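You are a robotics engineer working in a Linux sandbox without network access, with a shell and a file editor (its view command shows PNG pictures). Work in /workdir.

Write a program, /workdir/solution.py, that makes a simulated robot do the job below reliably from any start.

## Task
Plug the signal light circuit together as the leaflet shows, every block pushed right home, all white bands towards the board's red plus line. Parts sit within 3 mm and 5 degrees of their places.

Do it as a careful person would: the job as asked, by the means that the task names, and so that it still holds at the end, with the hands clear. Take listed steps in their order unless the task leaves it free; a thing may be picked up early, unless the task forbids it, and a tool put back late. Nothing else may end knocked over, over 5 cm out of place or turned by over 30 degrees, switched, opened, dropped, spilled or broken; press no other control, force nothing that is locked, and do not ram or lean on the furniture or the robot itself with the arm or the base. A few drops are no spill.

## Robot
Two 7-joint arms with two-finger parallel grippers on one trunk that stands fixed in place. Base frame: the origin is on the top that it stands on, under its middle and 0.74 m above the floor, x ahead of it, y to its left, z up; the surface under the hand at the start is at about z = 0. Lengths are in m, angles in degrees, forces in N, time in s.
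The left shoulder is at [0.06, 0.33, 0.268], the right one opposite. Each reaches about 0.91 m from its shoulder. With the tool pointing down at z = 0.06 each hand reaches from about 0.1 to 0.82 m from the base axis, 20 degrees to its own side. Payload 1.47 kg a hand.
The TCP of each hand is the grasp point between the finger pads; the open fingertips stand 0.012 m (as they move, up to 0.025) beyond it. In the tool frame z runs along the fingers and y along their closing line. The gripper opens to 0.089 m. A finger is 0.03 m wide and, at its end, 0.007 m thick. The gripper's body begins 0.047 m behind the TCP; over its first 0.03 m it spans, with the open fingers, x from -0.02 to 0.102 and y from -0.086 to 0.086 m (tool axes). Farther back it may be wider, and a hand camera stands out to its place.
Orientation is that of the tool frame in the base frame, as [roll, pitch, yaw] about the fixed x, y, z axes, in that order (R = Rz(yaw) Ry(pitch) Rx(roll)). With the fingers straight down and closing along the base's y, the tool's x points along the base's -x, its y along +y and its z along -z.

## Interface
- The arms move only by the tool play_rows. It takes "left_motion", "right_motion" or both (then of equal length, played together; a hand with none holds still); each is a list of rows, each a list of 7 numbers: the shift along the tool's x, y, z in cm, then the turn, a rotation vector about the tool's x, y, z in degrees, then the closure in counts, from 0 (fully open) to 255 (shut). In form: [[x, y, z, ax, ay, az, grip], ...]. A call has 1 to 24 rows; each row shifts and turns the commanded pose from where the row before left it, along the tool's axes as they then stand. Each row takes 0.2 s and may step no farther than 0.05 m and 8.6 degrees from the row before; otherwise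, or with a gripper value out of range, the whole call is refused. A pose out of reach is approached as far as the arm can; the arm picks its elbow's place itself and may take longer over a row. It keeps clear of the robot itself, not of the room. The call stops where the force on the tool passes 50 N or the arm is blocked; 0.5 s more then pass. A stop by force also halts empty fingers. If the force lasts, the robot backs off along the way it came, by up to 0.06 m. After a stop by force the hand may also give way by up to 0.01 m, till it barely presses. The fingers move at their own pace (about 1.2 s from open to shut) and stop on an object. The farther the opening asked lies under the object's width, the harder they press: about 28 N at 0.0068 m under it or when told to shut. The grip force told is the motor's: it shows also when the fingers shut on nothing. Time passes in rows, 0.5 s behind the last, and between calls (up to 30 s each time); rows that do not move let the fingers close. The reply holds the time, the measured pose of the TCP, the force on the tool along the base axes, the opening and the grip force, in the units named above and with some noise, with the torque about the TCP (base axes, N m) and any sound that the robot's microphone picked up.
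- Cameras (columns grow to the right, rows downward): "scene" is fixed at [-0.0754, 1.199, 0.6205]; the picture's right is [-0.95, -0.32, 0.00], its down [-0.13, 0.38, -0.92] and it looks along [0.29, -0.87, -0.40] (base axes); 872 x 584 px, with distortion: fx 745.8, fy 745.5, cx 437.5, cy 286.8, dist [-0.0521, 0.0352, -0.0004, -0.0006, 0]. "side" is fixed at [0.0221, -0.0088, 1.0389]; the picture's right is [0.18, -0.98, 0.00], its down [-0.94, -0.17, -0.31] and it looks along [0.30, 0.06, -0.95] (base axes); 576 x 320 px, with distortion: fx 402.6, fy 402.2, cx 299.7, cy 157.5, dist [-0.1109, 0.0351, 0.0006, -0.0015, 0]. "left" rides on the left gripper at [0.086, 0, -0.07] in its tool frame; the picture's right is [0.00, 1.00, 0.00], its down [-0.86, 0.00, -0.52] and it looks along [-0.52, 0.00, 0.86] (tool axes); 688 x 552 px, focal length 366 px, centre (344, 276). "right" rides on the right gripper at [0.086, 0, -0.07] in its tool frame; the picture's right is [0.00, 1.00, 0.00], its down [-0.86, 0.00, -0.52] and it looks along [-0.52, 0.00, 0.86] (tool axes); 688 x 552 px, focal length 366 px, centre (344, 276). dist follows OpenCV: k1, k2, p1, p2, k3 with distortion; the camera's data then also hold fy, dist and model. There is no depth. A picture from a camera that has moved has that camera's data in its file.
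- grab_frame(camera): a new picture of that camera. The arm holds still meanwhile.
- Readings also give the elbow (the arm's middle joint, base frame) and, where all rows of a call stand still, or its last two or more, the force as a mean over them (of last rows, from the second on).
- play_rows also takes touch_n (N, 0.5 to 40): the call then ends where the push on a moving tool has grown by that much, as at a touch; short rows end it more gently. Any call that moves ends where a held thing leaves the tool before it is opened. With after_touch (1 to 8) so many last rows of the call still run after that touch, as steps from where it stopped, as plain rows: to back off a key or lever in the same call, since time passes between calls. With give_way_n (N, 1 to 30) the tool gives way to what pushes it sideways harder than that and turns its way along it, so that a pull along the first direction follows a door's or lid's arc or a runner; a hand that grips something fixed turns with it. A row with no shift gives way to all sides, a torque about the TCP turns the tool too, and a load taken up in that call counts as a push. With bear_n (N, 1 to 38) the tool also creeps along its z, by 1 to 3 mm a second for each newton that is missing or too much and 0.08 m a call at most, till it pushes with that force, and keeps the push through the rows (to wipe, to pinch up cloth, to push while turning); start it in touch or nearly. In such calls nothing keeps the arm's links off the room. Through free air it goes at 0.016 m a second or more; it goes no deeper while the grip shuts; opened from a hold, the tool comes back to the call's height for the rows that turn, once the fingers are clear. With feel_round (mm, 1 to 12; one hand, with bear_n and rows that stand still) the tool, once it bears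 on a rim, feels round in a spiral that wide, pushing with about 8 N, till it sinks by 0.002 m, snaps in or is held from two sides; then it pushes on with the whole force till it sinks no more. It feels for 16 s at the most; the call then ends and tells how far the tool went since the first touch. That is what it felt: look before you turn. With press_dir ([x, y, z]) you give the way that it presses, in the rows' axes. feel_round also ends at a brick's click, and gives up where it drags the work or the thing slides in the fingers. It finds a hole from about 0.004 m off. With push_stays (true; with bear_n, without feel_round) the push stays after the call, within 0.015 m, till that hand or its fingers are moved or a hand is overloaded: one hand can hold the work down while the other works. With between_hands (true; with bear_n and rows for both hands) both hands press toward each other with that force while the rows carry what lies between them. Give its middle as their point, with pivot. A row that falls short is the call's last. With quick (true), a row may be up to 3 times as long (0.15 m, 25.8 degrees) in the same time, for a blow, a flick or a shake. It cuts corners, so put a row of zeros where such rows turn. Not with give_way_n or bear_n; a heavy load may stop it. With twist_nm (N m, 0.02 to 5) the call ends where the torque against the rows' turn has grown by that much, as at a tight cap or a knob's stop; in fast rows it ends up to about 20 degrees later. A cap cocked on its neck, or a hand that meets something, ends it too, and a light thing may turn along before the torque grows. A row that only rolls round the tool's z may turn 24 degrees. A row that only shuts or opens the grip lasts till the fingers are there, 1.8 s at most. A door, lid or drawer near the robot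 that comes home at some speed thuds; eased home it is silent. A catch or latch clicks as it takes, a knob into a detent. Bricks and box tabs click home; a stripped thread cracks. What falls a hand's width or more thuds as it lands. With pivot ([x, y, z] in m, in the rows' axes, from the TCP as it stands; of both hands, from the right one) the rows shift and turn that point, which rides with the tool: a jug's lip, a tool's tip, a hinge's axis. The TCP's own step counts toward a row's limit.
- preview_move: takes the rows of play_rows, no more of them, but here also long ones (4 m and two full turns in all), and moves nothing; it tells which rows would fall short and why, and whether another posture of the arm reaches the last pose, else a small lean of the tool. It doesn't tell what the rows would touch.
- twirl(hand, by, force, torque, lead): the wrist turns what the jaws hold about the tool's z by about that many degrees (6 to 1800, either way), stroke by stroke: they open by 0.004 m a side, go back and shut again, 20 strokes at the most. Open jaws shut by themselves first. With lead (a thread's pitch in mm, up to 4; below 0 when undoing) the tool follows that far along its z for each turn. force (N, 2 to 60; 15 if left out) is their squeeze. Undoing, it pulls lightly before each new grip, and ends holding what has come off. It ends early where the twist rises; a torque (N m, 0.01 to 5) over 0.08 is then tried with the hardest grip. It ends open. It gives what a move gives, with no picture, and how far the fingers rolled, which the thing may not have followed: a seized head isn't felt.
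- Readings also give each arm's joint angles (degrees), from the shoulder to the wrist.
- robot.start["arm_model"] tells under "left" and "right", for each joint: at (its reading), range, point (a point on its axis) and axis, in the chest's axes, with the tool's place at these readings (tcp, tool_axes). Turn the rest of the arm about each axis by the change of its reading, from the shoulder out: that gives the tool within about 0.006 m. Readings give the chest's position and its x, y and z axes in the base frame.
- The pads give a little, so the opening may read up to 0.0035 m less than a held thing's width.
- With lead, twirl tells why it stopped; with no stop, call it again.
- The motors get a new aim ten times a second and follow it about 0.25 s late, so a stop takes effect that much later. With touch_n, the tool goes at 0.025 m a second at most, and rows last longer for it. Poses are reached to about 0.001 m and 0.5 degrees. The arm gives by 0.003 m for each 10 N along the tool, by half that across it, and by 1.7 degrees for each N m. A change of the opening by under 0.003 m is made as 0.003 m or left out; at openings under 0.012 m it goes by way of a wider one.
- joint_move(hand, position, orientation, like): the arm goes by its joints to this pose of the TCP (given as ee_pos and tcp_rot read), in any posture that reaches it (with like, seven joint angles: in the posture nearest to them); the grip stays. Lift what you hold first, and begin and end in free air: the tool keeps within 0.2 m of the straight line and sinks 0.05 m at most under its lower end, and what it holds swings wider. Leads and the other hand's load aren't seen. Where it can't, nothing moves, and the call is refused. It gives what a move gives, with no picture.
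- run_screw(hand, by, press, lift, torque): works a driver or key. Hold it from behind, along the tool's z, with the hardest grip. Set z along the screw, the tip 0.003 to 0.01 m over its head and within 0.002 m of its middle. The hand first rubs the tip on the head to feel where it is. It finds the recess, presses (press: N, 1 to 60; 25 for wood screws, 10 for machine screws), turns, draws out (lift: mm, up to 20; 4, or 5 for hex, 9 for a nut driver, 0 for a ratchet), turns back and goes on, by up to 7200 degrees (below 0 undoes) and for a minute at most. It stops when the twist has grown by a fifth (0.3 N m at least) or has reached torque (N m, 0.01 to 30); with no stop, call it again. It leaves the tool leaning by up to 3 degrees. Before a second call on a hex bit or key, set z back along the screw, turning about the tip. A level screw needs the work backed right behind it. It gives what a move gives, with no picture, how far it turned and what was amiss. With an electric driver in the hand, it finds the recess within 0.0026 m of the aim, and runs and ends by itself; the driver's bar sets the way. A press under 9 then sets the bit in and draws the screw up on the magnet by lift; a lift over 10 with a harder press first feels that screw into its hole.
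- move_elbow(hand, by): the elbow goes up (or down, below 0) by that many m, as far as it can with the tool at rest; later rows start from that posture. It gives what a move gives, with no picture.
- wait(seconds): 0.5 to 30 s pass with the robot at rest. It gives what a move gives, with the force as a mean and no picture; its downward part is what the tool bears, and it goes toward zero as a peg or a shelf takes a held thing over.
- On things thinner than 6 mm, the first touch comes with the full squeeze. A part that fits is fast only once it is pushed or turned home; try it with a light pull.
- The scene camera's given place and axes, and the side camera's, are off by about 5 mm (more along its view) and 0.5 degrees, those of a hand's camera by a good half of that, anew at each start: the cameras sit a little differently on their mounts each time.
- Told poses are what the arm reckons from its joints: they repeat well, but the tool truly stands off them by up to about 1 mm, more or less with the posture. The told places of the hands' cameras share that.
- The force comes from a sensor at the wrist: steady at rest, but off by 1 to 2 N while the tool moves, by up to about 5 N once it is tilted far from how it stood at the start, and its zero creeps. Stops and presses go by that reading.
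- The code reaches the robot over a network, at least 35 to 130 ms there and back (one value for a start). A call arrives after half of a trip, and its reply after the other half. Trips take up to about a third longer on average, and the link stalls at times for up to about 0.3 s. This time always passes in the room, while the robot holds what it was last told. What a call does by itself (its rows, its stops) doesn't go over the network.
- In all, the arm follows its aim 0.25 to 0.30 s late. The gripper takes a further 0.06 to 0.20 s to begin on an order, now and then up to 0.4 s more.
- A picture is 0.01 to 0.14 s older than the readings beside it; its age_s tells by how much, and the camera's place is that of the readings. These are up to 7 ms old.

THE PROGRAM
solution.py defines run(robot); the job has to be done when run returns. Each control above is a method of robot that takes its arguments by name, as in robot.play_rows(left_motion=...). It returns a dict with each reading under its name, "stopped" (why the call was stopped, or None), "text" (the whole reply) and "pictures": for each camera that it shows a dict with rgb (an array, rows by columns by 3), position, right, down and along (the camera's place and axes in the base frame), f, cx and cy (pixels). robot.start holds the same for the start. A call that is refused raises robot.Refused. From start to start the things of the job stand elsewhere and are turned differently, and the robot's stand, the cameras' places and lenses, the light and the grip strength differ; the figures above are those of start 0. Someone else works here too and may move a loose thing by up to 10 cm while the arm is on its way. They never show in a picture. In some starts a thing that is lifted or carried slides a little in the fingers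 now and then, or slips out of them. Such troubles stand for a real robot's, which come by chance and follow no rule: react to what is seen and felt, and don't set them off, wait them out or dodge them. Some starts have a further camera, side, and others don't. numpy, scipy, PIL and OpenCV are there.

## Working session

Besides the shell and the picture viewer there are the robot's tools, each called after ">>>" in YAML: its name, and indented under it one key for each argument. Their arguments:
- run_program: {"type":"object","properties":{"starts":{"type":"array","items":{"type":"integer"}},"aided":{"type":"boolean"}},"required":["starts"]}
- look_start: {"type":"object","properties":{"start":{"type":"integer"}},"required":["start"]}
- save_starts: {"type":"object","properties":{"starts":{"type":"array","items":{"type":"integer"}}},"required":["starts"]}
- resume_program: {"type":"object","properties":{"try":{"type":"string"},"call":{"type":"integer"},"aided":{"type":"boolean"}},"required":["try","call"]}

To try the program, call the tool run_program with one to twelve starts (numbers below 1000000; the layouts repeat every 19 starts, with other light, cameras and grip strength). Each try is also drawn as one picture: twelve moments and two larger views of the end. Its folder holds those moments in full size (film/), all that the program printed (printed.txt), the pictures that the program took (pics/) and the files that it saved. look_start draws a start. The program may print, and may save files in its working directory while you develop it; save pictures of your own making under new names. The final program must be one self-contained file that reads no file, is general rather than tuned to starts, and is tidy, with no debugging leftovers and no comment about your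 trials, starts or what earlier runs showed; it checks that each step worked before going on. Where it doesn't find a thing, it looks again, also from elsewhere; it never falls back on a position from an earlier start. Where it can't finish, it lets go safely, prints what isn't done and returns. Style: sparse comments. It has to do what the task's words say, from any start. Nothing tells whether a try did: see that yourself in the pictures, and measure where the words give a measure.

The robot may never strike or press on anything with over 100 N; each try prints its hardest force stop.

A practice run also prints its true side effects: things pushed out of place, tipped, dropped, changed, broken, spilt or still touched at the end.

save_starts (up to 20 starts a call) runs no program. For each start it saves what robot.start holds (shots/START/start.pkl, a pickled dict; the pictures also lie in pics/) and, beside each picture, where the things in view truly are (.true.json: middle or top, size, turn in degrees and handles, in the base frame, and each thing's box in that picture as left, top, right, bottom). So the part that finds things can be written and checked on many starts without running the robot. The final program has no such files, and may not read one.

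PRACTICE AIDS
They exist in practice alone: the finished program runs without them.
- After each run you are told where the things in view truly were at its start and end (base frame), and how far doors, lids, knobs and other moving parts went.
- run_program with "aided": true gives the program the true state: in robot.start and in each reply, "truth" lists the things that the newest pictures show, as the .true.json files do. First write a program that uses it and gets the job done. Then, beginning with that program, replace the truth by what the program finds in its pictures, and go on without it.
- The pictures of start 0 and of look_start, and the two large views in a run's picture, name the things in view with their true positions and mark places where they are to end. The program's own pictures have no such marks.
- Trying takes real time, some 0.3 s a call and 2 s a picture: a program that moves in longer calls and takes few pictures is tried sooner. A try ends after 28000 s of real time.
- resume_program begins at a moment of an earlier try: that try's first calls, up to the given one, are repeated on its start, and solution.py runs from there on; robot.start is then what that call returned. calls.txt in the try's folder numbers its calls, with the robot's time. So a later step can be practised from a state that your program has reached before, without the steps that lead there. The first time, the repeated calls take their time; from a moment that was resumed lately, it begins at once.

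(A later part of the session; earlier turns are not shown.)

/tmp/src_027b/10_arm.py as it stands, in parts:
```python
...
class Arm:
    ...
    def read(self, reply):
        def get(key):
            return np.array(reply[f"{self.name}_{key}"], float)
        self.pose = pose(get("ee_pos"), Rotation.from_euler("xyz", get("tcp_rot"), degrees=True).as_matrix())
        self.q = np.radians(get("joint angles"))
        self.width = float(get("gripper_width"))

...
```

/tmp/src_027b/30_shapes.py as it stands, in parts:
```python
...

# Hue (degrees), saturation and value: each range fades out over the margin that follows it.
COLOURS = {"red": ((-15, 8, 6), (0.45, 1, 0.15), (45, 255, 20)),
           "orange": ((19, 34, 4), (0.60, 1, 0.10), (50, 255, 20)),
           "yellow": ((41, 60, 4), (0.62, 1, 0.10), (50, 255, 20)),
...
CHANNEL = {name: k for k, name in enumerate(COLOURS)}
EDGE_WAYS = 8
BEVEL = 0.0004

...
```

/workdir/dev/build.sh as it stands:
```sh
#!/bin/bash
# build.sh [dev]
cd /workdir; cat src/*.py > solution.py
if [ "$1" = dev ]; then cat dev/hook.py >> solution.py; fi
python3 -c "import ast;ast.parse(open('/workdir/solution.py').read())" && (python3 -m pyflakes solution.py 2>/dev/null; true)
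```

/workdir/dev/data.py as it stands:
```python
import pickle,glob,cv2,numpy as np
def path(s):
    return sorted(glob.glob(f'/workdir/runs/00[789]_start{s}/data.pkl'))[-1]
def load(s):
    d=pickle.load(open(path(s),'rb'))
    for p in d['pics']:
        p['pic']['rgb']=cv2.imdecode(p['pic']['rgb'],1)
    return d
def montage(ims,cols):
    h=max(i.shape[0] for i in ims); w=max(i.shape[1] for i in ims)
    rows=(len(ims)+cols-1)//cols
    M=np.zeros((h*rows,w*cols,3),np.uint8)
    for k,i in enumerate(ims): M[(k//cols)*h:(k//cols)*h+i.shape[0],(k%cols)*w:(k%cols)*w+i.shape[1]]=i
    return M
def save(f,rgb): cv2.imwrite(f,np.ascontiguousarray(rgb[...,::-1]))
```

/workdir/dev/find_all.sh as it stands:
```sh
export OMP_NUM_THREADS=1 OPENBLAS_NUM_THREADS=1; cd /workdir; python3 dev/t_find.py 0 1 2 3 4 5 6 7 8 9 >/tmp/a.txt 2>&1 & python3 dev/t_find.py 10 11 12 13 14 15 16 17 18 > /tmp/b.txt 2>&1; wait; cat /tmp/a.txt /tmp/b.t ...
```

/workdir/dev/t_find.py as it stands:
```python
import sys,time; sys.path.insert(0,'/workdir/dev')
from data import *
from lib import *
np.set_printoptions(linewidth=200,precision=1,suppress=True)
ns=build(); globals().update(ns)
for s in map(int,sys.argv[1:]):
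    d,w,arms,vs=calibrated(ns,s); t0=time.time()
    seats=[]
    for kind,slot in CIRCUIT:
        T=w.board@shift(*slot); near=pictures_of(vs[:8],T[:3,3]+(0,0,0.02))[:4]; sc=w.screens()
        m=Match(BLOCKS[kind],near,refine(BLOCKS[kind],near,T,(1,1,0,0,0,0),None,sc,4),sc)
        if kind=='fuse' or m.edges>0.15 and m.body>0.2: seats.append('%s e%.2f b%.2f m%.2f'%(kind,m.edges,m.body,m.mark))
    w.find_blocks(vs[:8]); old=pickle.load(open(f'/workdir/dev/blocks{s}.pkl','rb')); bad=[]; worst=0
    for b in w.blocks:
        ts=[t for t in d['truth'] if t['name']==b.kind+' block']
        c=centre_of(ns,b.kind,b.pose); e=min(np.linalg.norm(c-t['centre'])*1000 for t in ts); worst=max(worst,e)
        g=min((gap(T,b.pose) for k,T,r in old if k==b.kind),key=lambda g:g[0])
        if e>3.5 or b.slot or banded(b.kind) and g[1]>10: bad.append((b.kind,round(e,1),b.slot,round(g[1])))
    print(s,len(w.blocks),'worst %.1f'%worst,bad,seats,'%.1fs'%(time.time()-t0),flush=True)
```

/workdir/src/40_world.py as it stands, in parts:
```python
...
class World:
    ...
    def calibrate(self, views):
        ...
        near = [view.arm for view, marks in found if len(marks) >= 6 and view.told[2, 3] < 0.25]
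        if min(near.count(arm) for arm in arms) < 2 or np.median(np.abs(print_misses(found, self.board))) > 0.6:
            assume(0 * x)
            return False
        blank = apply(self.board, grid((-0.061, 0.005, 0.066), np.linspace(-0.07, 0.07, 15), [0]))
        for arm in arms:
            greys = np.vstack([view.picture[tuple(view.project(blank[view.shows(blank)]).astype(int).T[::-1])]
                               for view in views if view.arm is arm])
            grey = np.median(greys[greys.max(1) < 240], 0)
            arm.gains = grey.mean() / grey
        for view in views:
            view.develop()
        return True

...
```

```bash
cd /workdir && python3 - <<'E'
def sub(f,a,b):
    s=open(f).read(); assert s.count(a)==1,(f,a,s.count(a)); open(f,'w').write(s.replace(a,b))
sub('src/40_world.py','''            grey = np.median(greys[greys.max(1) < 240], 0)
            arm.gains = grey.mean() / grey
''','''            arm.gains = BOARD_GREY / np.median(greys, 0)
''')
sub('src/30_shapes.py','''EDGE_WAYS = 8
''','''BOARD_GREY = 160
EDGE_WAYS = 8
''')
sub('src/30_shapes.py','''# Hue (degrees), saturation and value: each range fades out over the margin that follows it.
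''','''# Hue (degrees), saturation and value: each range fades out over the margin that follows it.
# They hold for pictures that are scaled so that the bare board reads BOARD_GREY.
''')
E
export OMP_NUM_THREADS=1 OPENBLAS_NUM_THREADS=1; (python3 dev/t_expo.py 0 0.6 0.75 1.15 1.3 > /tmp/s0.txt 2>&1 & python3 dev/t_expo.py 1 0.6 0.75 1.15 1.3 > /tmp/s1.txt 2>&1; wait); sort /tmp/s0.txt /tmp/s1.txt
(python3 dev/t_survey.py 0 > /tmp/s0.txt 2>&1 & python3 dev/t_survey.py 1 > /tmp/s1.txt 2>&1; wait); sort /tmp/s0.txt /tmp/s1.txt | cut -c1-230
```

```text
018_start4 med 149 | x0.6 True n12 [] | x0.75 True n12 [] | x1.15 True n12 [] | x1.3 True n12 []
021_start102 med 142 | x0.6 True n12 [] | x0.75 True n12 [] | x1.15 True n12 [] | x1.3 True n12 []
023_start119 med 151 | x0.6 True n12 [] | x0.75 True n12 [] | x1.15 True n12 [] | x1.3 True n11 ['resistor']
027_start123 med 130 | x0.6 True n12 [] | x0.75 True n12 [] | x1.15 True n12 [] | x1.3 True n12 []
027_start125 med 130 | x0.6 True n12 [] | x0.75 True n12 [] | x1.15 True n12 [] | x1.3 True n12 []
027_start126 med 141 | x0.6 True n12 [] | x0.75 True n12 [] | x1.15 True n12 [] | x1.3 True n12 []
027_start127 med 166 | x0.6 True n12 [] | x0.75 True n12 [] | x1.15 True n12 [] | x1.3 True n11 ['resistor']
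027_start128 med 125 | x0.6 EXC KeyError('board') | x0.75 True n12 [] | x1.15 True n12 [] | x1.3 True n12 []
018_start3 True 12 clip 0.00 [0.94, 0.95, 0.99] yellow button(up) e0.62 b0.56 m0.88 s3.0
018_start4 True 12 clip 0.02 [0.83, 0.84, 0.86] yellow button(up) e0.61 b0.52 m0.87 s3.4
018_start7 True 12 clip 0.00 [0.9, 0.92, 1.01] red button(up) e0.57 b0.59 m0.94 s4.0; yellow button(up) e0.56 b0.44 m0.76 s4.0
018_start8 True 12 clip 0.00 [1.05, 1.01, 1.05] red button(up) e0.52 b0.53 m0.94 s4.0
019_start1 True 12 clip 0.00 [1.05, 1.04, 1.09] red button(up) e0.56 b0.54 m0.93 s3.0; yellow button(up) e0.59 b0.45 m0.84 s4.0
019_start10 True 12 clip 0.00 [0.98, 1.0, 1.06] yellow button(up) e0.51 b0.60 m0.87 s4.0; red button(up) e0.59 b0.44 m0.95 s3.6
019_start11 True 12 clip 0.00 [1.21, 1.19, 1.19] red button(up) e0.61 b0.47 m0.96 s3.5
019_start2 True 12 clip 0.00 [0.92, 0.95, 1.01] red button(up) e0.57 b0.51 m0.94 s3.5; yellow button(up) e0.62 b0.39 m0.79 s4.0
019_start5 True 12 clip 0.00 [1.03, 1.02, 1.05] yellow button(up) e0.52 b0.52 m0.88 s3.9; red button(up) e0.55 b0.45 m0.93 s3.4
019_start6 True 12 clip 0.00 [0.91, 0.9, 0.95] 
019_start9 True 12 clip 0.00 [1.2, 1.19, 1.26] battery(up) e0.55 b0.53 m0.77 s3.3; resistor(up) e0.65 b0.57 m0.53 s3.6
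020_start12 True 12 clip 0.00 [1.03, 1.04, 1.11] red button(up) e0.56 b0.44 m0.95 s3.5
020_start13 True 12 clip 0.00 [1.07, 1.07, 1.11] yellow button(up) e0.60 b0.57 m0.84 s3.6; red button(up) e0.57 b0.51 m0.93 s3.0
020_start14 True 12 clip 0.00 [1.05, 1.05, 1.11] yellow button(up) e0.55 b0.58 m0.90 s4.0; resistor(up) e0.67 b0.57 m0.58 s4.0
020_start15 True 12 clip 0.00 [1.09, 1.08, 1.12] resistor(up) e0.68 b0.57 m0.56 s4.0; yellow button(up) e0.57 b0.48 m0.86 s4.0; red button(up) e0.62 b0.47 m0.95 s3.5
020_start16 True 12 clip 0.00 [0.97, 0.94, 0.96] red button(up) e0.57 b0.53 m0.93 s3.0; yellow button(up) e0.60 b0.47 m0.87 s3.4
020_start17 True 12 clip 0.00 [1.03, 1.02, 1.07] yellow button(up) e0.52 b0.54 m0.86 s4.0; red button(up) e0.57 b0.50 m0.94 s3.5
020_start18 True 12 clip 0.00 [1.04, 1.05, 1.13] 
021_start100 True 12 clip 0.00 [0.93, 0.95, 1.0] yellow button(up) e0.57 b0.57 m0.91 s4.0; red button(up) e0.61 b0.51 m0.96 s3.3
021_start101 True 12 clip 0.00 [0.92, 0.93, 0.96] 
021_start102 True 12 clip 0.00 [0.91, 0.88, 0.93] yellow button(up) e0.60 b0.57 m0.86 s4.0
021_start103 True 12 clip 0.00 [0.91, 0.91, 0.95] 
021_start104 True 12 clip 0.00 [1.07, 1.05, 1.08] battery(up) e0.54 b0.60 m0.80 s3.2
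021_start105 True 12 clip 0.00 [1.05, 1.07, 1.14] red button(up) e0.58 b0.49 m0.95 s3.6
021_start106 True 12 clip 0.00 [0.98, 0.98, 1.01] yellow button(up) e0.56 b0.58 m0.89 s4.0; red button(up) e0.60 b0.43 m0.96 s3.4
021_start107 True 12 clip 0.00 [1.11, 1.14, 1.22] red button(up) e0.57 b0.50 m0.95 s3.6
021_start108 True 12 clip 0.00 [0.95, 0.95, 0.97] yellow button(up) e0.58 b0.56 m0.86 s3.6; red button(up) e0.56 b0.47 m0.92 s3.0
021_start109 True 12 clip 0.00 [1.22, 1.19, 1.2] resistor(up) e0.67 b0.56 m0.60 s4.0; yellow button(up) e0.57 b0.48 m0.88 s3.9
023_start119 True 12 clip 0.02 [0.82, 0.84, 0.88] red button(up) e0.59 b0.51 m0.94 s3.4; yellow button(up) e0.54 b0.53 m0.86 s4.0
027_start120 True 12 clip 0.00 [1.15, 1.08, 1.1] 
027_start121 True 12 clip 0.00 [0.94, 0.93, 0.96] yellow button(up) e0.60 b0.58 m0.86 s4.0
027_start122 True 12 clip 0.00 [0.93, 0.93, 0.99] 
027_start123 True 12 clip 0.00 [1.13, 1.11, 1.16] resistor(up) e0.63 b0.60 m0.55 s3.6
027_start124 False 12 clip 0.00 [1.0, 1.0, 1.0] yellow button(up) e0.33 b0.52 m0.86 s3.8; red button(up) e0.37 b0.45 m0.90 s3.5
027_start125 True 12 clip 0.00 [1.09, 1.09, 1.13] red button(up) e0.55 b0.45 m0.94 s3.5
027_start126 True 12 clip 0.00 [1.03, 0.99, 1.05] yellow button(up) e0.56 b0.56 m0.87 s4.0; red button(up) e0.54 b0.44 m0.95 s3.6
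027_start127 True 12 clip 0.07 [0.73, 0.73, 0.78] red button(up) e0.55 b0.53 m0.91 s3.0
027_start128 True 12 clip 0.00 [1.29, 1.23, 1.24] resistor(up) e0.69 b0.59 m0.60 s4.0; yellow button(up) e0.55 b0.52 m0.90 s3.9
027_start129 True 12 clip 0.00 [1.02, 1.03, 1.11] battery(up) e0.54 b0.60 m0.80 s3.4; red button(up) e0.59 b0.57 m0.94 s3.5; yellow button(up) e0.53 b0.54 m0.85 s4.0; green button(up) e0.49 b0.59 m0.89 s2.9
027_start130 True 12 clip 0.00 [0.92, 0.91, 0.95] red button(up) e0.53 b0.51 m0.91 s3.0; yellow button(up) e0.59 b0.49 m0.86 s3.3
027_start131 True 12 clip 0.00 [1.03, 1.03, 1.07] red button(up) e0.60 b0.51 m0.96 s3.8
```

```bash
cd /workdir && export OMP_NUM_THREADS=1 OPENBLAS_NUM_THREADS=1; rm -f /tmp/againset.pkl; (python3 dev/t_again.py new 2>&1 | tail -1); (python3 dev/t_again.py 0 > /tmp/a0.txt & python3 dev/t_again.py 1 > /tmp/a1.txt; wait); grep -v "FALSE\|drag" /tmp/a0.txt /tmp/a1.txt | cut -c1-200; grep -h FALSE /tmp/a0.txt /tmp/a1.txt | sed 's/np.float64//g' | awk '/0\.04[06]/' | head
```

```text
593
/tmp/a0.txt:018_start8 77 put_down battery was True now True moved 0.3 1 [-0.3  2.5  2.7] e0.43 b0.91 m0.87
/tmp/a0.txt:019_start1 22 hover green button was True now True moved 0.7 1 [ 0.3 -1.8 -0.5] e0.58 b0.81 m0.65
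/tmp/a0.txt:019_start6 20 hover green button was True now True moved 1.9 1 [-2.1  0.  -0. ] e0.56 b0.82 m0.91
/tmp/a0.txt:020_start16 20 hover green button was True now True moved 1.4 0 [-1.7 -1.  -0. ] e0.41 b0.87 m0.94
/tmp/a0.txt:020_start16 48 hover resistor was False now True moved 0.9 0 [ 0.1 -0.2 -0.5] e0.54 b0.95 m0.22
/tmp/a0.txt:021_start103 67 hover battery was False now True moved 0.9 1 [0. 0. 0.] e0.52 b0.48 m0.15
/tmp/a0.txt:027_start127 39 hover resistor was False now True moved 0.4 0 [0. 0. 0.] e0.55 b0.28 m0.46
/tmp/a0.txt:027_start127 69 hover resistor was False now True moved 0.4 0 [0. 0. 0.] e0.56 b0.24 m0.59
/tmp/a0.txt:rms [0.55, 0.52, 0.44] 137 false 7
/tmp/a1.txt:018_start4 37 hover green button was False now True moved 0.7 0 [-0.  -0.2 -0.5] e0.58 b0.36 m0.78
/tmp/a1.txt:018_start7 59 hover battery was False now True moved 0.9 0 [ 0.9  0.3 -0.5] e0.60 b0.32 m0.94
/tmp/a1.txt:019_start6 23 hover red light was True now True moved 1.6 1 [-2.   0.7 -0.5] e0.63 b0.86 m0.86
/tmp/a1.txt:021_start103 78 hover battery was False now True moved 2.5 1 [0. 0. 0.] e0.47 b0.50 m0.18
/tmp/a1.txt:021_start103 96 hover battery was False now False moved 0.0 0 [0. 0. 0.] e0.15 b0.69 m0.99
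/tmp/a1.txt:027_start127 60 hover resistor was False now True moved 0.5 0 [0. 0. 0.] e0.53 b0.52 m0.50
/tmp/a1.txt:rms [0.54, 0.54, 0.49] 137 false 13
```

```bash
cd /workdir && mkdir -p /tmp/oldcalib && cp /tmp/calib*.pkl /tmp/oldcalib/ && rm /tmp/calib*.pkl && bash dev/find_all.sh | cut -c1-200 | tail -40; ls /tmp/calib*.pkl | wc -l
```

```text
0 12 worst 1.2 [] ['fuse e0.05 b0.96 m0.96'] 4.3s
1 12 worst 1.3 [] ['fuse e0.07 b0.96 m0.96'] 3.1s
2 12 worst 1.0 [] ['fuse e0.07 b0.97 m0.97'] 2.7s
3 12 worst 0.9 [] ['fuse e0.03 b0.97 m0.97'] 3.6s
4 12 worst 0.8 [] ['fuse e0.07 b0.96 m0.96'] 4.5s
5 12 worst 1.0 [] ['fuse e0.17 b0.95 m0.95'] 4.0s
6 12 worst 1.8 [] ['fuse e0.03 b0.95 m0.95'] 3.1s
7 12 worst 1.3 [] ['fuse e-0.02 b0.96 m0.96'] 5.4s
8 12 worst 1.1 [] ['fuse e0.06 b0.97 m0.97'] 3.2s
9 12 worst 1.6 [] ['fuse e0.02 b0.96 m0.96'] 4.7s
10 12 worst 1.1 [] ['fuse e0.01 b0.96 m0.96'] 2.9s
11 12 worst 1.0 [] ['fuse e0.03 b0.96 m0.96'] 3.0s
12 12 worst 0.7 [] ['fuse e0.03 b0.96 m0.96'] 3.6s
13 12 worst 1.3 [] ['fuse e0.06 b0.97 m0.97'] 3.3s
14 12 worst 1.2 [] ['fuse e0.11 b0.93 m0.93'] 3.8s
15 12 worst 0.9 [] ['fuse e0.03 b0.96 m0.96'] 2.7s
16 12 worst 1.4 [] ['fuse e-0.07 b0.94 m0.94'] 2.7s
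17 12 worst 1.1 [] ['fuse e0.01 b0.96 m0.96'] 4.1s
18 12 worst 0.9 [] ['fuse e0.06 b0.97 m0.97'] 3.7s
19
```

```bash
cd /workdir && cat dev/t_find.py
```

```text
import sys,time; sys.path.insert(0,'/workdir/dev')
from data import *
from lib import *
np.set_printoptions(linewidth=200,precision=1,suppress=True)
ns=build(); globals().update(ns)
for s in map(int,sys.argv[1:]):
    d,w,arms,vs=calibrated(ns,s); t0=time.time()
    seats=[]
    for kind,slot in CIRCUIT:
        T=w.board@shift(*slot); near=pictures_of(vs[:8],T[:3,3]+(0,0,0.02))[:4]; sc=w.screens()
        m=Match(BLOCKS[kind],near,refine(BLOCKS[kind],near,T,(1,1,0,0,0,0),None,sc,4),sc)
        if kind=='fuse' or m.edges>0.15 and m.body>0.2: seats.append('%s e%.2f b%.2f m%.2f'%(kind,m.edges,m.body,m.mark))
    w.find_blocks(vs[:8]); old=pickle.load(open(f'/workdir/dev/blocks{s}.pkl','rb')); bad=[]; worst=0
    for b in w.blocks:
        ts=[t for t in d['truth'] if t['name']==b.kind+' block']
        c=centre_of(ns,b.kind,b.pose); e=min(np.linalg.norm(c-t['centre'])*1000 for t in ts); worst=max(worst,e)
        g=min((gap(T,b.pose) for k,T,r in old if k==b.kind),key=lambda g:g[0])
        if e>3.5 or b.slot or banded(b.kind) and g[1]>10: bad.append((b.kind,round(e,1),b.slot,round(g[1])))
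    print(s,len(w.blocks),'worst %.1f'%worst,bad,seats,'%.1fs'%(time.time()-t0),flush=True)
```

```bash
cd /workdir && dev/build.sh dev && awk 'length>120' src/*.py | wc -l; cat > /tmp/memwatch.sh <<'E'
while true; do free -m | awk '/Mem/{print strftime("%T"), $3}'; sleep 5; done
E
(nohup bash /tmp/memwatch.sh > /tmp/mem.txt 2>&1 &)
```

```text
0
```

>>> run_program:
  starts: [132,133,134,135,136,137,138,141,143,146]
  aided: false

```text
start 132: the program ran to its end; ended at 611 s after 367 calls; force stops 0; side effects: none; picture: runs/028_start132/film.png
truly, at the start (base frame, m): plug-in board middle [0.235, 0.07, 0.014], turned -90.0 degrees; battery block middle [0.177, -0.207, 0.047], turned -90.0 degrees; fuse block middle [0.21, 0.417, 0.011], turned -6.0 degrees; link block middle [0.235, -0.207, 0.029], turned -90.0 degrees; green button block middle [0.176, 0.344, 0.029], turned -93.0 degrees; resistor block middle [0.288, 0.274, 0.029], turned -93.0 degrees; green light block middle [0.293, -0.143, 0.033], turned -90.0 degrees; red button block middle [0.361, -0.208, 0.011], turned 154.0 degrees; resistor block middle [0.113, -0.203, 0.011], turned -96.0 degrees; red light block middle [0.173, 0.28, 0.033], turned 87.0 degrees; yellow button block middle [0.198, -0.087, 0.011], turned -21.0 degrees; resistor block middle [0.23, 0.277, 0.029], turned -93.0 degrees; yellow light block middle [0.292, 0.338, 0.033], turned 87.0 degrees; signal circuit leaflet middle [0.503, 0.121, 0.133], turned -93.0 degrees; black block rack middle [0.232, 0.309, 0.011], turned -93.0 degrees; buzzer parts tray middle [0.485, 0.195, 0.667], turned -90.0 degrees
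truly, at the end (base frame, m): plug-in board middle [0.235, 0.07, 0.014], turned -90.0 degrees; battery block middle [0.183, 0.166, 0.053], turned -90.0 degrees; fuse block middle [0.235, 0.166, 0.035], turned 90.0 degrees; link block middle [0.287, 0.166, 0.035], turned -90.0 degrees; green button block middle [0.183, 0.096, 0.035], turned -90.0 degrees; resistor block middle [0.235, 0.096, 0.035], turned -90.0 degrees; green light block middle [0.287, 0.096, 0.039], turned -90.0 degrees; red button block middle [0.183, 0.035, 0.036], turned -90.0 degrees; resistor block middle [0.235, -0.026, 0.035], turned 90.0 degrees; red light block middle [0.287, 0.035, 0.039], turned -90.0 degrees; yellow button block middle [0.183, -0.026, 0.035], turned 90.0 degrees; resistor block middle [0.235, 0.035, 0.035], turned -90.0 degrees; yellow light block middle [0.287, -0.026, 0.039], turned -90.0 degrees; blue block rack middle [0.235, -0.175, 0.011], turned -90.0 degrees; signal circuit leaflet middle [0.503, 0.121, 0.133], turned -93.0 degrees; black block rack middle [0.232, 0.309, 0.011], turned -93.0 degrees
The circuit is complete.

start 133: the program ran to its end; ended at 628 s after 382 calls; force stops 0; side effects: none; picture: runs/028_start133/film.png
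truly, at the start (base frame, m): plug-in board middle [0.365, 0.12, 0.014], turned -94.0 degrees; battery block middle [0.261, -0.17, 0.047], turned -89.0 degrees; fuse block middle [0.335, 0.397, 0.029], turned -90.0 degrees; link block middle [0.358, -0.22, 0.011], turned 110.0 degrees; green button block middle [0.277, 0.397, 0.029], turned -90.0 degrees; resistor block middle [0.393, 0.333, 0.029], turned -90.0 degrees; green light block middle [0.376, -0.104, 0.033], turned -89.0 degrees; red button block middle [0.45, -0.186, 0.011], turned -55.0 degrees; resistor block middle [0.23, -0.041, 0.011], turned -129.0 degrees; red light block middle [0.212, 0.338, 0.011], turned -117.0 degrees; yellow button block middle [0.318, -0.105, 0.029], turned -89.0 degrees; resistor block middle [0.335, 0.333, 0.029], turned -90.0 degrees; yellow light block middle [0.483, 0.402, 0.011], turned -27.0 degrees; signal circuit leaflet middle [0.598, 0.066, 0.133], turned -92.0 degrees; black block rack middle [0.335, 0.365, 0.011], turned -90.0 degrees; blue block rack middle [0.318, -0.137, 0.011], turned -89.0 degrees
truly, at the end (base frame, m): plug-in board middle [0.365, 0.12, 0.014], turned -94.0 degrees; battery block middle [0.319, 0.219, 0.053], turned -94.0 degrees; fuse block middle [0.371, 0.216, 0.035], turned -94.0 degrees; link block middle [0.424, 0.212, 0.036], turned -94.0 degrees; green button block middle [0.315, 0.149, 0.035], turned -94.0 degrees; resistor block middle [0.367, 0.146, 0.035], turned -94.0 degrees; green light block middle [0.419, 0.143, 0.039], turned -94.0 degrees; red button block middle [0.311, 0.089, 0.035], turned -94.0 degrees; resistor block middle [0.359, 0.024, 0.035], turned -94.0 degrees; red light block middle [0.414, 0.082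, 0.039], turned -94.0 degrees; yellow button block middle [0.307, 0.028, 0.035], turned -94.0 degrees; resistor block middle [0.363, 0.085, 0.035], turned -94.0 degrees; yellow light block middle [0.411, 0.021, 0.039], turned -94.0 degrees; signal circuit leaflet middle [0.598, 0.066, 0.133], turned -92.0 degrees; blue block rack middle [0.318, -0.137, 0.011], turned -89.0 degrees; black block rack middle [0.335, 0.365, 0.011], turned -90.0 degrees
Starting afresh: the right hand's goal is out of reach.
The circuit is complete.

start 134: the program ran to its end; ended at 709 s after 431 calls; force stops 0; side effects: none; picture: runs/028_start134/film.png
truly, at the start (base frame, m): plug-in board middle [0.245, -0.006, 0.014], turned 9.0 degrees; battery block middle [0.162, -0.252, 0.01], turned -76.0 degrees; fuse block middle [0.22, 0.374, 0.011], turned 179.0 degrees; link block middle [0.305, -0.251, 0.029], turned -82.0 degrees; green button block middle [0.172, 0.252, 0.011], turned 60.0 degrees; resistor block middle [0.343, 0.233, 0.029], turned -90.0 degrees; green light block middle [0.354, -0.18, 0.033], turned -82.0 degrees; red button block middle [0.363, -0.243, 0.029], turned -82.0 degrees; resistor block middle [0.15, -0.186, 0.011], turned -125.0 degrees; red light block middle [0.174, 0.165, 0.011], turned -116.0 degrees; yellow button block middle [0.297, -0.188, 0.029], turned -82.0 degrees; resistor block middle [0.285, 0.233, 0.029], turned -90.0 degrees; yellow light block middle [0.425, 0.272, 0.011], turned 144.0 degrees; signal circuit leaflet middle [0.542, 0.118, 0.133], turned -92.0 degrees; black block rack middle [0.285, 0.265, 0.011], turned -90.0 degrees; blue block rack middle [0.301, -0.22, 0.011], turned -82.0 degrees
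truly, at the end (base frame, m): plug-in board middle [0.244, -0.005, 0.014], turned 10.0 degrees; battery block middle [0.159, -0.073, 0.053], turned 10.0 degrees; fuse block middle [0.15, -0.021, 0.035], turned -170.0 degrees; link block middle [0.141, 0.03, 0.035], turned 10.0 degrees; green button block middle [0.228, -0.061, 0.035], turned -170.0 degrees; resistor block middle [0.279, 0.001, 0.035], turned -170.0 degrees; green light block middle [0.21, 0.042, 0.039], turned 10.0 degrees; red button block middle [0.288, -0.05, 0.035], turned 10.0 degrees; resistor block middle [0.339, 0.012, 0.035], turned -170.0 degrees; red light block middle [0.27, 0.052, 0.04], turned 10.0 degrees; yellow button block middle [0.348, -0.04, 0.036], turned -170.0 degrees; resistor block middle [0.219, -0.009, 0.035], turned -170.0 degrees; yellow light block middle [0.33, 0.062, 0.039], turned 10.0 degrees; signal circuit leaflet middle [0.542, 0.118, 0.133], turned -92.0 degrees; blue block rack middle [0.301, -0.22, 0.011], turned -82.0 degrees; black block rack middle [0.285, 0.265, 0.011], turned -90.0 degrees
Starting afresh: the board is not where it was.
The circuit is complete.

start 135: the program ran to its end; ended at 546 s after 331 calls; force stops 0; side effects: none; picture: runs/028_start135/film.png
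truly, at the start (base frame, m): plug-in board middle [0.299, 0.006, 0.014], turned 89.0 degrees; battery block middle [0.227, -0.257, 0.047], turned -90.0 degrees; fuse block middle [0.275, 0.349, 0.011], turned 12.0 degrees; link block middle [0.285, -0.257, 0.029], turned -90.0 degrees; green button block middle [0.227, 0.297, 0.029], turned -90.0 degrees; resistor block middle [0.343, 0.233, 0.029], turned -90.0 degrees; green light block middle [0.343, -0.193, 0.033], turned -90.0 degrees; red button block middle [0.343, -0.257, 0.029], turned -90.0 degrees; resistor block middle [0.153, -0.137, 0.011], turned 116.0 degrees; red light block middle [0.227, 0.233, 0.033], turned 90.0 degrees; yellow button block middle [0.285, -0.193, 0.029], turned -90.0 degrees; resistor block middle [0.285, 0.233, 0.029], turned -90.0 degrees; yellow light block middle [0.404, 0.306, 0.011], turned 36.0 degrees; signal circuit leaflet middle [0.547, -0.039, 0.133], turned -86.0 degrees; black block rack middle [0.285, 0.265, 0.011], turned -90.0 degrees; blue block rack middle [0.285, -0.225, 0.011], turned -90.0 degrees
truly, at the end (base frame, m): plug-in board middle [0.299, 0.006, 0.014], turned 89.0 degrees; battery block middle [0.349, -0.091, 0.053], turned 89.0 degrees; fuse block middle [0.297, -0.09, 0.035], turned 89.0 degrees; link block middle [0.245, -0.089, 0.035], turned -91.0 degrees; green button block middle [0.351, -0.021, 0.035], turned -91.0 degrees; resistor block middle [0.3, 0.041, 0.035], turned -91.0 degrees; green light block middle [0.247, -0.019, 0.039], turned 89.0 degrees; red button block middle [0.352, 0.04, 0.035], turned -91.0 degrees; resistor block middle [0.301, 0.102, 0.035], turned 89.0 degrees; red light block middle [0.248, 0.042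, 0.039], turned 89.0 degrees; yellow button block middle [0.353, 0.101, 0.035], turned -91.0 degrees; resistor block middle [0.299, -0.02, 0.035], turned -91.0 degrees; yellow light block middle [0.249, 0.103, 0.039], turned 89.0 degrees; signal circuit leaflet middle [0.547, -0.039, 0.133], turned -86.0 degrees; blue block rack middle [0.285, -0.225, 0.011], turned -90.0 degrees; black block rack middle [0.285, 0.265, 0.011], turned -90.0 degrees
The circuit is complete.

start 136: the program ran to its end; ended at 609 s after 365 calls; force stops 0; side effects: none; picture: runs/028_start136/film.png
truly, at the start (base frame, m): plug-in board middle [0.335, -0.03, 0.014], turned -90.0 degrees; battery block middle [0.228, -0.282, 0.01], turned 94.0 degrees; fuse block middle [0.351, 0.248, 0.029], turned -95.0 degrees; link block middle [0.34, -0.293, 0.029], turned -89.0 degrees; green button block middle [0.165, 0.267, 0.011], turned 39.0 degrees; resistor block middle [0.404, 0.179, 0.029], turned -95.0 degrees; green light block middle [0.396, -0.228, 0.033], turned -89.0 degrees; red button block middle [0.398, -0.292, 0.029], turned -89.0 degrees; resistor block middle [0.147, -0.221, 0.011], turned 94.0 degrees; red light block middle [0.22, 0.171, 0.011], turned 105.0 degrees; yellow button block middle [0.338, -0.229, 0.029], turned -89.0 degrees; resistor block middle [0.346, 0.184, 0.029], turned -95.0 degrees; yellow light block middle [0.409, 0.243, 0.033], turned 85.0 degrees; black block rack middle [0.349, 0.216, 0.011], turned -95.0 degrees; blue block rack middle [0.339, -0.261, 0.011], turned -89.0 degrees; signal circuit leaflet middle [0.598, -0.046, 0.133], turned -90.0 degrees
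truly, at the end (base frame, m): plug-in board middle [0.335, -0.03, 0.014], turned -90.0 degrees; battery block middle [0.283, 0.066, 0.053], turned -90.0 degrees; fuse block middle [0.335, 0.066, 0.035], turned -90.0 degrees; link block middle [0.387, 0.066, 0.035], turned -90.0 degrees; green button block middle [0.283, -0.004, 0.035], turned -90.0 degrees; resistor block middle [0.335, -0.065, 0.035], turned -90.0 degrees; green light block middle [0.387, -0.004, 0.039], turned -90.0 degrees; red button block middle [0.283, -0.065, 0.035], turned -90.0 degrees; resistor block middle [0.335, -0.126, 0.035], turned 90.0 degrees; red light block middle [0.387, -0.065, 0.039], turned -90.0 degrees; yellow button block middle [0.283, -0.126, 0.035], turned -90.0 degrees; resistor block middle [0.335, -0.004, 0.035], turned -90.0 degrees; yellow light block middle [0.387, -0.126, 0.039], turned -90.0 degrees; black block rack middle [0.349, 0.216, 0.011], turned -95.0 degrees; signal circuit leaflet middle [0.598, -0.046, 0.133], turned -90.0 degrees; blue block rack middle [0.339, -0.261, 0.011], turned -89.0 degrees
The circuit is complete.

start 137: the program ran to its end; ended at 837 s after 513 calls; force stops 0; side effects: none; picture: runs/028_start137/film.png
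truly, at the start (base frame, m): plug-in board middle [0.335, 0.02, 0.014], turned -90.0 degrees; battery block middle [0.187, -0.28, 0.01], turned 59.0 degrees; fuse block middle [0.297, 0.383, 0.011], turned 8.0 degrees; link block middle [0.335, -0.257, 0.029], turned -90.0 degrees; green button block middle [0.158, 0.317, 0.011], turned -110.0 degrees; resistor block middle [0.393, 0.233, 0.029], turned -90.0 degrees; green light block middle [0.465, -0.206, 0.011], turned -167.0 degrees; red button block middle [0.361, -0.313, 0.011], turned -167.0 degrees; resistor block middle [0.152, -0.156, 0.011], turned 162.0 degrees; red light block middle [0.222, 0.256, 0.011], turned 101.0 degrees; yellow button block middle [0.335, -0.193, 0.029], turned -90.0 degrees; resistor block middle [0.335, 0.233, 0.029], turned -90.0 degrees; yellow light block middle [0.393, 0.297, 0.033], turned 90.0 degrees; black block rack middle [0.335, 0.265, 0.011], turned -90.0 degrees; signal circuit leaflet middle [0.583, 0.057, 0.133], turned -86.0 degrees; blue block rack middle [0.335, -0.225, 0.011], turned -90.0 degrees
truly, at the end (base frame, m): plug-in board middle [0.334, 0.019, 0.014], turned -90.0 degrees; battery block middle [0.283, 0.116, 0.053], turned -90.0 degrees; fuse block middle [0.335, 0.115, 0.035], turned 90.0 degrees; link block middle [0.386, 0.115, 0.035], turned -90.0 degrees; green button block middle [0.282, 0.046, 0.035], turned 90.0 degrees; resistor block middle [0.334, 0.045, 0.035], turned -90.0 degrees; green light block middle [0.386, 0.045, 0.039], turned -90.0 degrees; red button block middle [0.282, -0.015, 0.035], turned -90.0 degrees; resistor block middle [0.333, -0.077, 0.035], turned 90.0 degrees; red light block middle [0.385, -0.016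, 0.039], turned -90.0 degrees; yellow button block middle [0.281, -0.076, 0.035], turned -90.0 degrees; resistor block middle [0.334, -0.016, 0.035], turned -90.0 degrees; yellow light block middle [0.385, -0.077, 0.039], turned -90.0 degrees; signal circuit leaflet middle [0.583, 0.057, 0.133], turned -86.0 degrees; blue block rack middle [0.335, -0.225, 0.011], turned -90.0 degrees; black block rack middle [0.335, 0.265, 0.011], turned -90.0 degrees
Starting afresh: the left hand did not get hold of the green light.
Starting afresh: the right hand's goal is out of reach.
Starting afresh: the left hand's goal is out of reach.
The circuit is complete.

start 138: the program ran to its end; ended at 706 s after 437 calls; force stops 0; side effects: none; picture: runs/028_start138/film.png
truly, at the start (base frame, m): plug-in board middle [0.325, 0.123, 0.014], turned -4.0 degrees; battery block middle [0.227, -0.235, 0.01], turned 93.0 degrees; fuse block middle [0.335, 0.347, 0.029], turned -90.0 degrees; link block middle [0.376, -0.266, 0.011], turned -159.0 degrees; green button block middle [0.277, 0.347, 0.029], turned -90.0 degrees; resistor block middle [0.393, 0.283, 0.029], turned -90.0 degrees; green light block middle [0.449, -0.188, 0.011], turned -141.0 degrees; red button block middle [0.393, -0.207, 0.029], turned -90.0 degrees; resistor block middle [0.212, -0.137, 0.011], turned -81.0 degrees; red light block middle [0.196, 0.289, 0.011], turned -101.0 degrees; yellow button block middle [0.335, -0.143, 0.029], turned -90.0 degrees; resistor block middle [0.335, 0.283, 0.029], turned -90.0 degrees; yellow light block middle [0.393, 0.347, 0.033], turned 90.0 degrees; black block rack middle [0.335, 0.315, 0.011], turned -90.0 degrees; signal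 circuit leaflet middle [0.609, 0.027, 0.133], turned -92.0 degrees; blue block rack middle [0.335, -0.175, 0.011], turned -90.0 degrees
truly, at the end (base frame, m): plug-in board middle [0.325, 0.123, 0.014], turned -4.0 degrees; battery block middle [0.226, 0.078, 0.053], turned -4.0 degrees; fuse block middle [0.229, 0.13, 0.035], turned 176.0 degrees; link block middle [0.233, 0.182, 0.036], turned 176.0 degrees; green button block middle [0.295, 0.073, 0.035], turned 176.0 degrees; resistor block middle [0.299, 0.125, 0.035], turned 176.0 degrees; green light block middle [0.303, 0.177, 0.039], turned -4.0 degrees; red button block middle [0.356, 0.069, 0.035], turned -4.0 degrees; resistor block middle [0.421, 0.116, 0.035], turned 176.0 degrees; red light block middle [0.364, 0.172, 0.039], turned -4.0 degrees; yellow button block middle [0.417, 0.064, 0.035], turned -4.0 degrees; resistor block middle [0.36, 0.12, 0.035], turned 176.0 degrees; yellow light block middle [0.424, 0.168, 0.039], turned -4.0 degrees; black block rack middle [0.335, 0.315, 0.011], turned -90.0 degrees; blue block rack middle [0.335, -0.175, 0.011], turned -90.0 degrees; signal circuit leaflet middle [0.609, 0.027, 0.133], turned -92.0 degrees
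Starting afresh: the right hand did not get up.
The circuit is complete.

start 141: the program ran to its end; ended at 670 s after 406 calls; force stops 0; side effects: none; picture: runs/028_start141/film.png
truly, at the start (base frame, m): plug-in board middle [0.247, 0.001, 0.014], turned 15.0 degrees; battery block middle [0.185, -0.348, 0.01], turned 133.0 degrees; fuse block middle [0.285, 0.252, 0.029], turned -92.0 degrees; link block middle [0.285, -0.307, 0.029], turned -90.0 degrees; green button block middle [0.227, 0.254, 0.029], turned -92.0 degrees; resistor block middle [0.341, 0.186, 0.029], turned -92.0 degrees; green light block middle [0.395, -0.242, 0.011], turned 86.0 degrees; red button block middle [0.343, -0.307, 0.029], turned -90.0 degrees; resistor block middle [0.163, -0.237, 0.011], turned 88.0 degrees; red light block middle [0.142, 0.192, 0.011], turned -159.0 degrees; yellow button block middle [0.315, -0.187, 0.011], turned 99.0 degrees; resistor block middle [0.283, 0.188, 0.029], turned -92.0 degrees; yellow light block middle [0.343, 0.25, 0.033], turned 88.0 degrees; signal circuit leaflet middle [0.547, -0.029, 0.133], turned -85.0 degrees; blue block rack middle [0.285, -0.275, 0.011], turned -90.0 degrees; black block rack middle [0.284, 0.22, 0.011], turned -92.0 degrees
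truly, at the end (base frame, m): plug-in board middle [0.246, 0.0, 0.014], turned 15.0 degrees; battery block middle [0.167, -0.075, 0.053], turned 15.0 degrees; fuse block middle [0.154, -0.025, 0.036], turned -165.0 degrees; link block middle [0.14, 0.025, 0.035], turned 15.0 degrees; green button block middle [0.235, -0.057, 0.035], turned -165.0 degrees; resistor block middle [0.28, 0.009, 0.035], turned -165.0 degrees; green light block middle [0.208, 0.043, 0.039], turned 15.0 degrees; red button block middle [0.294, -0.041, 0.035], turned 15.0 degrees; resistor block middle [0.339, 0.025, 0.035], turned -165.0 degrees; red light block middle [0.267, 0.059, 0.039], turned 15.0 degrees; yellow button block middle [0.352, -0.025, 0.035], turned -165.0 degrees; resistor block middle [0.221, -0.007, 0.036], turned -165.0 degrees; yellow light block middle [0.325, 0.075, 0.039], turned 15.0 degrees; black block rack middle [0.284, 0.22, 0.011], turned -92.0 degrees; signal circuit leaflet middle [0.547, -0.029, 0.133], turned -85.0 degrees; blue block rack middle [0.285, -0.275, 0.011], turned -90.0 degrees
The circuit is complete.

start 143: the program ran to its end; ended at 659 s after 413 calls; force stops 0; side effects: none; picture: runs/028_start143/film.png
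truly, at the start (base frame, m): plug-in board middle [0.335, 0.07, 0.014], turned -90.0 degrees; battery block middle [0.219, -0.186, 0.01], turned 89.0 degrees; fuse block middle [0.335, 0.347, 0.029], turned -90.0 degrees; link block middle [0.344, -0.205, 0.029], turned -92.0 degrees; green button block middle [0.277, 0.347, 0.029], turned -90.0 degrees; resistor block middle [0.393, 0.283, 0.029], turned -90.0 degrees; green light block middle [0.404, -0.142, 0.033], turned -92.0 degrees; red button block middle [0.402, -0.206, 0.029], turned -92.0 degrees; resistor block middle [0.159, -0.103, 0.011], turned -37.0 degrees; red light block middle [0.277, 0.283, 0.033], turned 90.0 degrees; yellow button block middle [0.346, -0.141, 0.029], turned -92.0 degrees; resistor block middle [0.335, 0.283, 0.029], turned -90.0 degrees; yellow light block middle [0.481, 0.342, 0.011], turned -170.0 degrees; signal circuit leaflet middle [0.611, 0.081, 0.133], turned -91.0 degrees; blue block rack middle [0.345, -0.173, 0.011], turned -92.0 degrees; black block rack middle [0.335, 0.315, 0.011], turned -90.0 degrees
truly, at the end (base frame, m): plug-in board middle [0.335, 0.07, 0.014], turned -90.0 degrees; battery block middle [0.283, 0.166, 0.053], turned -90.0 degrees; fuse block middle [0.335, 0.166, 0.035], turned -90.0 degrees; link block middle [0.387, 0.166, 0.035], turned -90.0 degrees; green button block middle [0.283, 0.096, 0.035], turned -90.0 degrees; resistor block middle [0.335, 0.096, 0.035], turned -90.0 degrees; green light block middle [0.387, 0.096, 0.039], turned -90.0 degrees; red button block middle [0.283, 0.035, 0.035], turned -90.0 degrees; resistor block middle [0.335, -0.026, 0.035], turned 90.0 degrees; red light block middle [0.387, 0.035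, 0.039], turned -90.0 degrees; yellow button block middle [0.283, -0.026, 0.035], turned -90.0 degrees; resistor block middle [0.335, 0.035, 0.035], turned -90.0 degrees; yellow light block middle [0.387, -0.026, 0.039], turned -90.0 degrees; blue block rack middle [0.345, -0.173, 0.011], turned -92.0 degrees; signal circuit leaflet middle [0.611, 0.081, 0.133], turned -91.0 degrees; black block rack middle [0.335, 0.315, 0.011], turned -90.0 degrees
Starting afresh: the left hand met something.
Starting afresh: the left hand met something.
The circuit is complete.

start 146: the program ran to its end; ended at 524 s after 328 calls; force stops 0; side effects: none; picture: runs/028_start146/film.png
truly, at the start (base frame, m): plug-in board middle [0.335, 0.02, 0.014], turned -90.0 degrees; battery block middle [0.214, -0.333, 0.01], turned -46.0 degrees; fuse block middle [0.335, 0.297, 0.029], turned -90.0 degrees; link block middle [0.339, -0.248, 0.029], turned -93.0 degrees; green button block middle [0.277, 0.297, 0.029], turned -90.0 degrees; resistor block middle [0.393, 0.233, 0.029], turned -90.0 degrees; green light block middle [0.4, -0.187, 0.033], turned -93.0 degrees; red button block middle [0.396, -0.251, 0.029], turned -93.0 degrees; resistor block middle [0.166, -0.149, 0.011], turned -136.0 degrees; red light block middle [0.199, 0.23, 0.011], turned 81.0 degrees; yellow button block middle [0.342, -0.184, 0.029], turned -93.0 degrees; resistor block middle [0.335, 0.233, 0.029], turned -90.0 degrees; yellow light block middle [0.393, 0.297, 0.033], turned 90.0 degrees; signal circuit leaflet middle [0.608, 0.138, 0.133], turned -92.0 degrees; black block rack middle [0.335, 0.265, 0.011], turned -90.0 degrees; blue block rack middle [0.34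, -0.216, 0.011], turned -93.0 degrees
truly, at the end (base frame, m): plug-in board middle [0.335, 0.02, 0.014], turned -90.0 degrees; battery block middle [0.283, 0.116, 0.053], turned -90.0 degrees; fuse block middle [0.335, 0.116, 0.035], turned -90.0 degrees; link block middle [0.387, 0.116, 0.035], turned -90.0 degrees; green button block middle [0.283, 0.046, 0.035], turned -90.0 degrees; resistor block middle [0.335, 0.046, 0.035], turned -90.0 degrees; green light block middle [0.387, 0.046, 0.039], turned -90.0 degrees; red button block middle [0.283, -0.015, 0.035], turned -90.0 degrees; resistor block middle [0.335, -0.076, 0.035], turned 90.0 degrees; red light block middle [0.387, -0.015, 0.039], turned -90.0 degrees; yellow button block middle [0.283, -0.076, 0.035], turned -90.0 degrees; resistor block middle [0.335, -0.015, 0.035], turned -90.0 degrees; yellow light block middle [0.387, -0.076, 0.039], turned -90.0 degrees; blue block rack middle [0.34, -0.216, 0.011], turned -93.0 degrees; signal circuit leaflet middle [0.608, 0.138, 0.133], turned -92.0 degrees; black block rack middle [0.335, 0.265, 0.011], turned -90.0 degrees
The circuit is complete.
```

```bash
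cd /workdir; pkill -f memwatch; ls; cat dev/build.sh; cat dev/show.sh; cat dev/seg.sh; wc -l src/*.py
```

```text
dev
pics
runs
shots
solution.py
src
start0
#!/bin/bash
# build.sh [dev]
cd /workdir; cat src/*.py > solution.py
if [ "$1" = dev ]; then cat dev/hook.py >> solution.py; fi
python3 -c "import ast;ast.parse(open('/workdir/solution.py').read())" && (python3 -m pyflakes solution.py 2>/dev/null; true)
#!/bin/bash
# brief digest of runs
for d in "$@"; do for f in /workdir/runs/$d*/log.txt; do echo "== $f"; 
grep 'TROUBLE\|REFUSED\|END\|inspect\|put_down\|press_again\|survey\|drag \|feel_round\|out of reach\|Error\|stops so far: . | stop\|thud\|left the\|home.*False\|again.*False' $f | sed 's/the commanded pose.*//' | cut -c1-${W:-210};
awk '/  joint/{for(i=1;i<=NF;i++) if($i=="off" && $(i+1)>16) print}' $f | cut -c1-120
echo -n "flip:"; grep ' flip ' $f | awk '{printf " %s",$NF}'; echo; echo -n "home z:"; grep ' home ' $f | grep -o 'z-\?[0-9.]*' | tr -d z | tr '\n' ' '; echo; done; done
#!/bin/bash
# seg.sh run from to
awk -v a=$2 -v b=$3 '$1>=a && $1<=b' /workdir/runs/$1*/log.txt | grep -v '  err ' | sed 's/the commanded pose.*//; s/the force on the tool changed by as much as was asked/touch/; s/, .press_dir[^]]*]//; s/   */ /g' | cut -c1-${W:-230}
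  102 src/00_base.py
  229 src/10_arm.py
  207 src/20_motion.py
  158 src/30_shapes.py
  216 src/35_view.py
  338 src/40_world.py
  225 src/50_grips.py
  357 src/60_job.py
 1832 total
```

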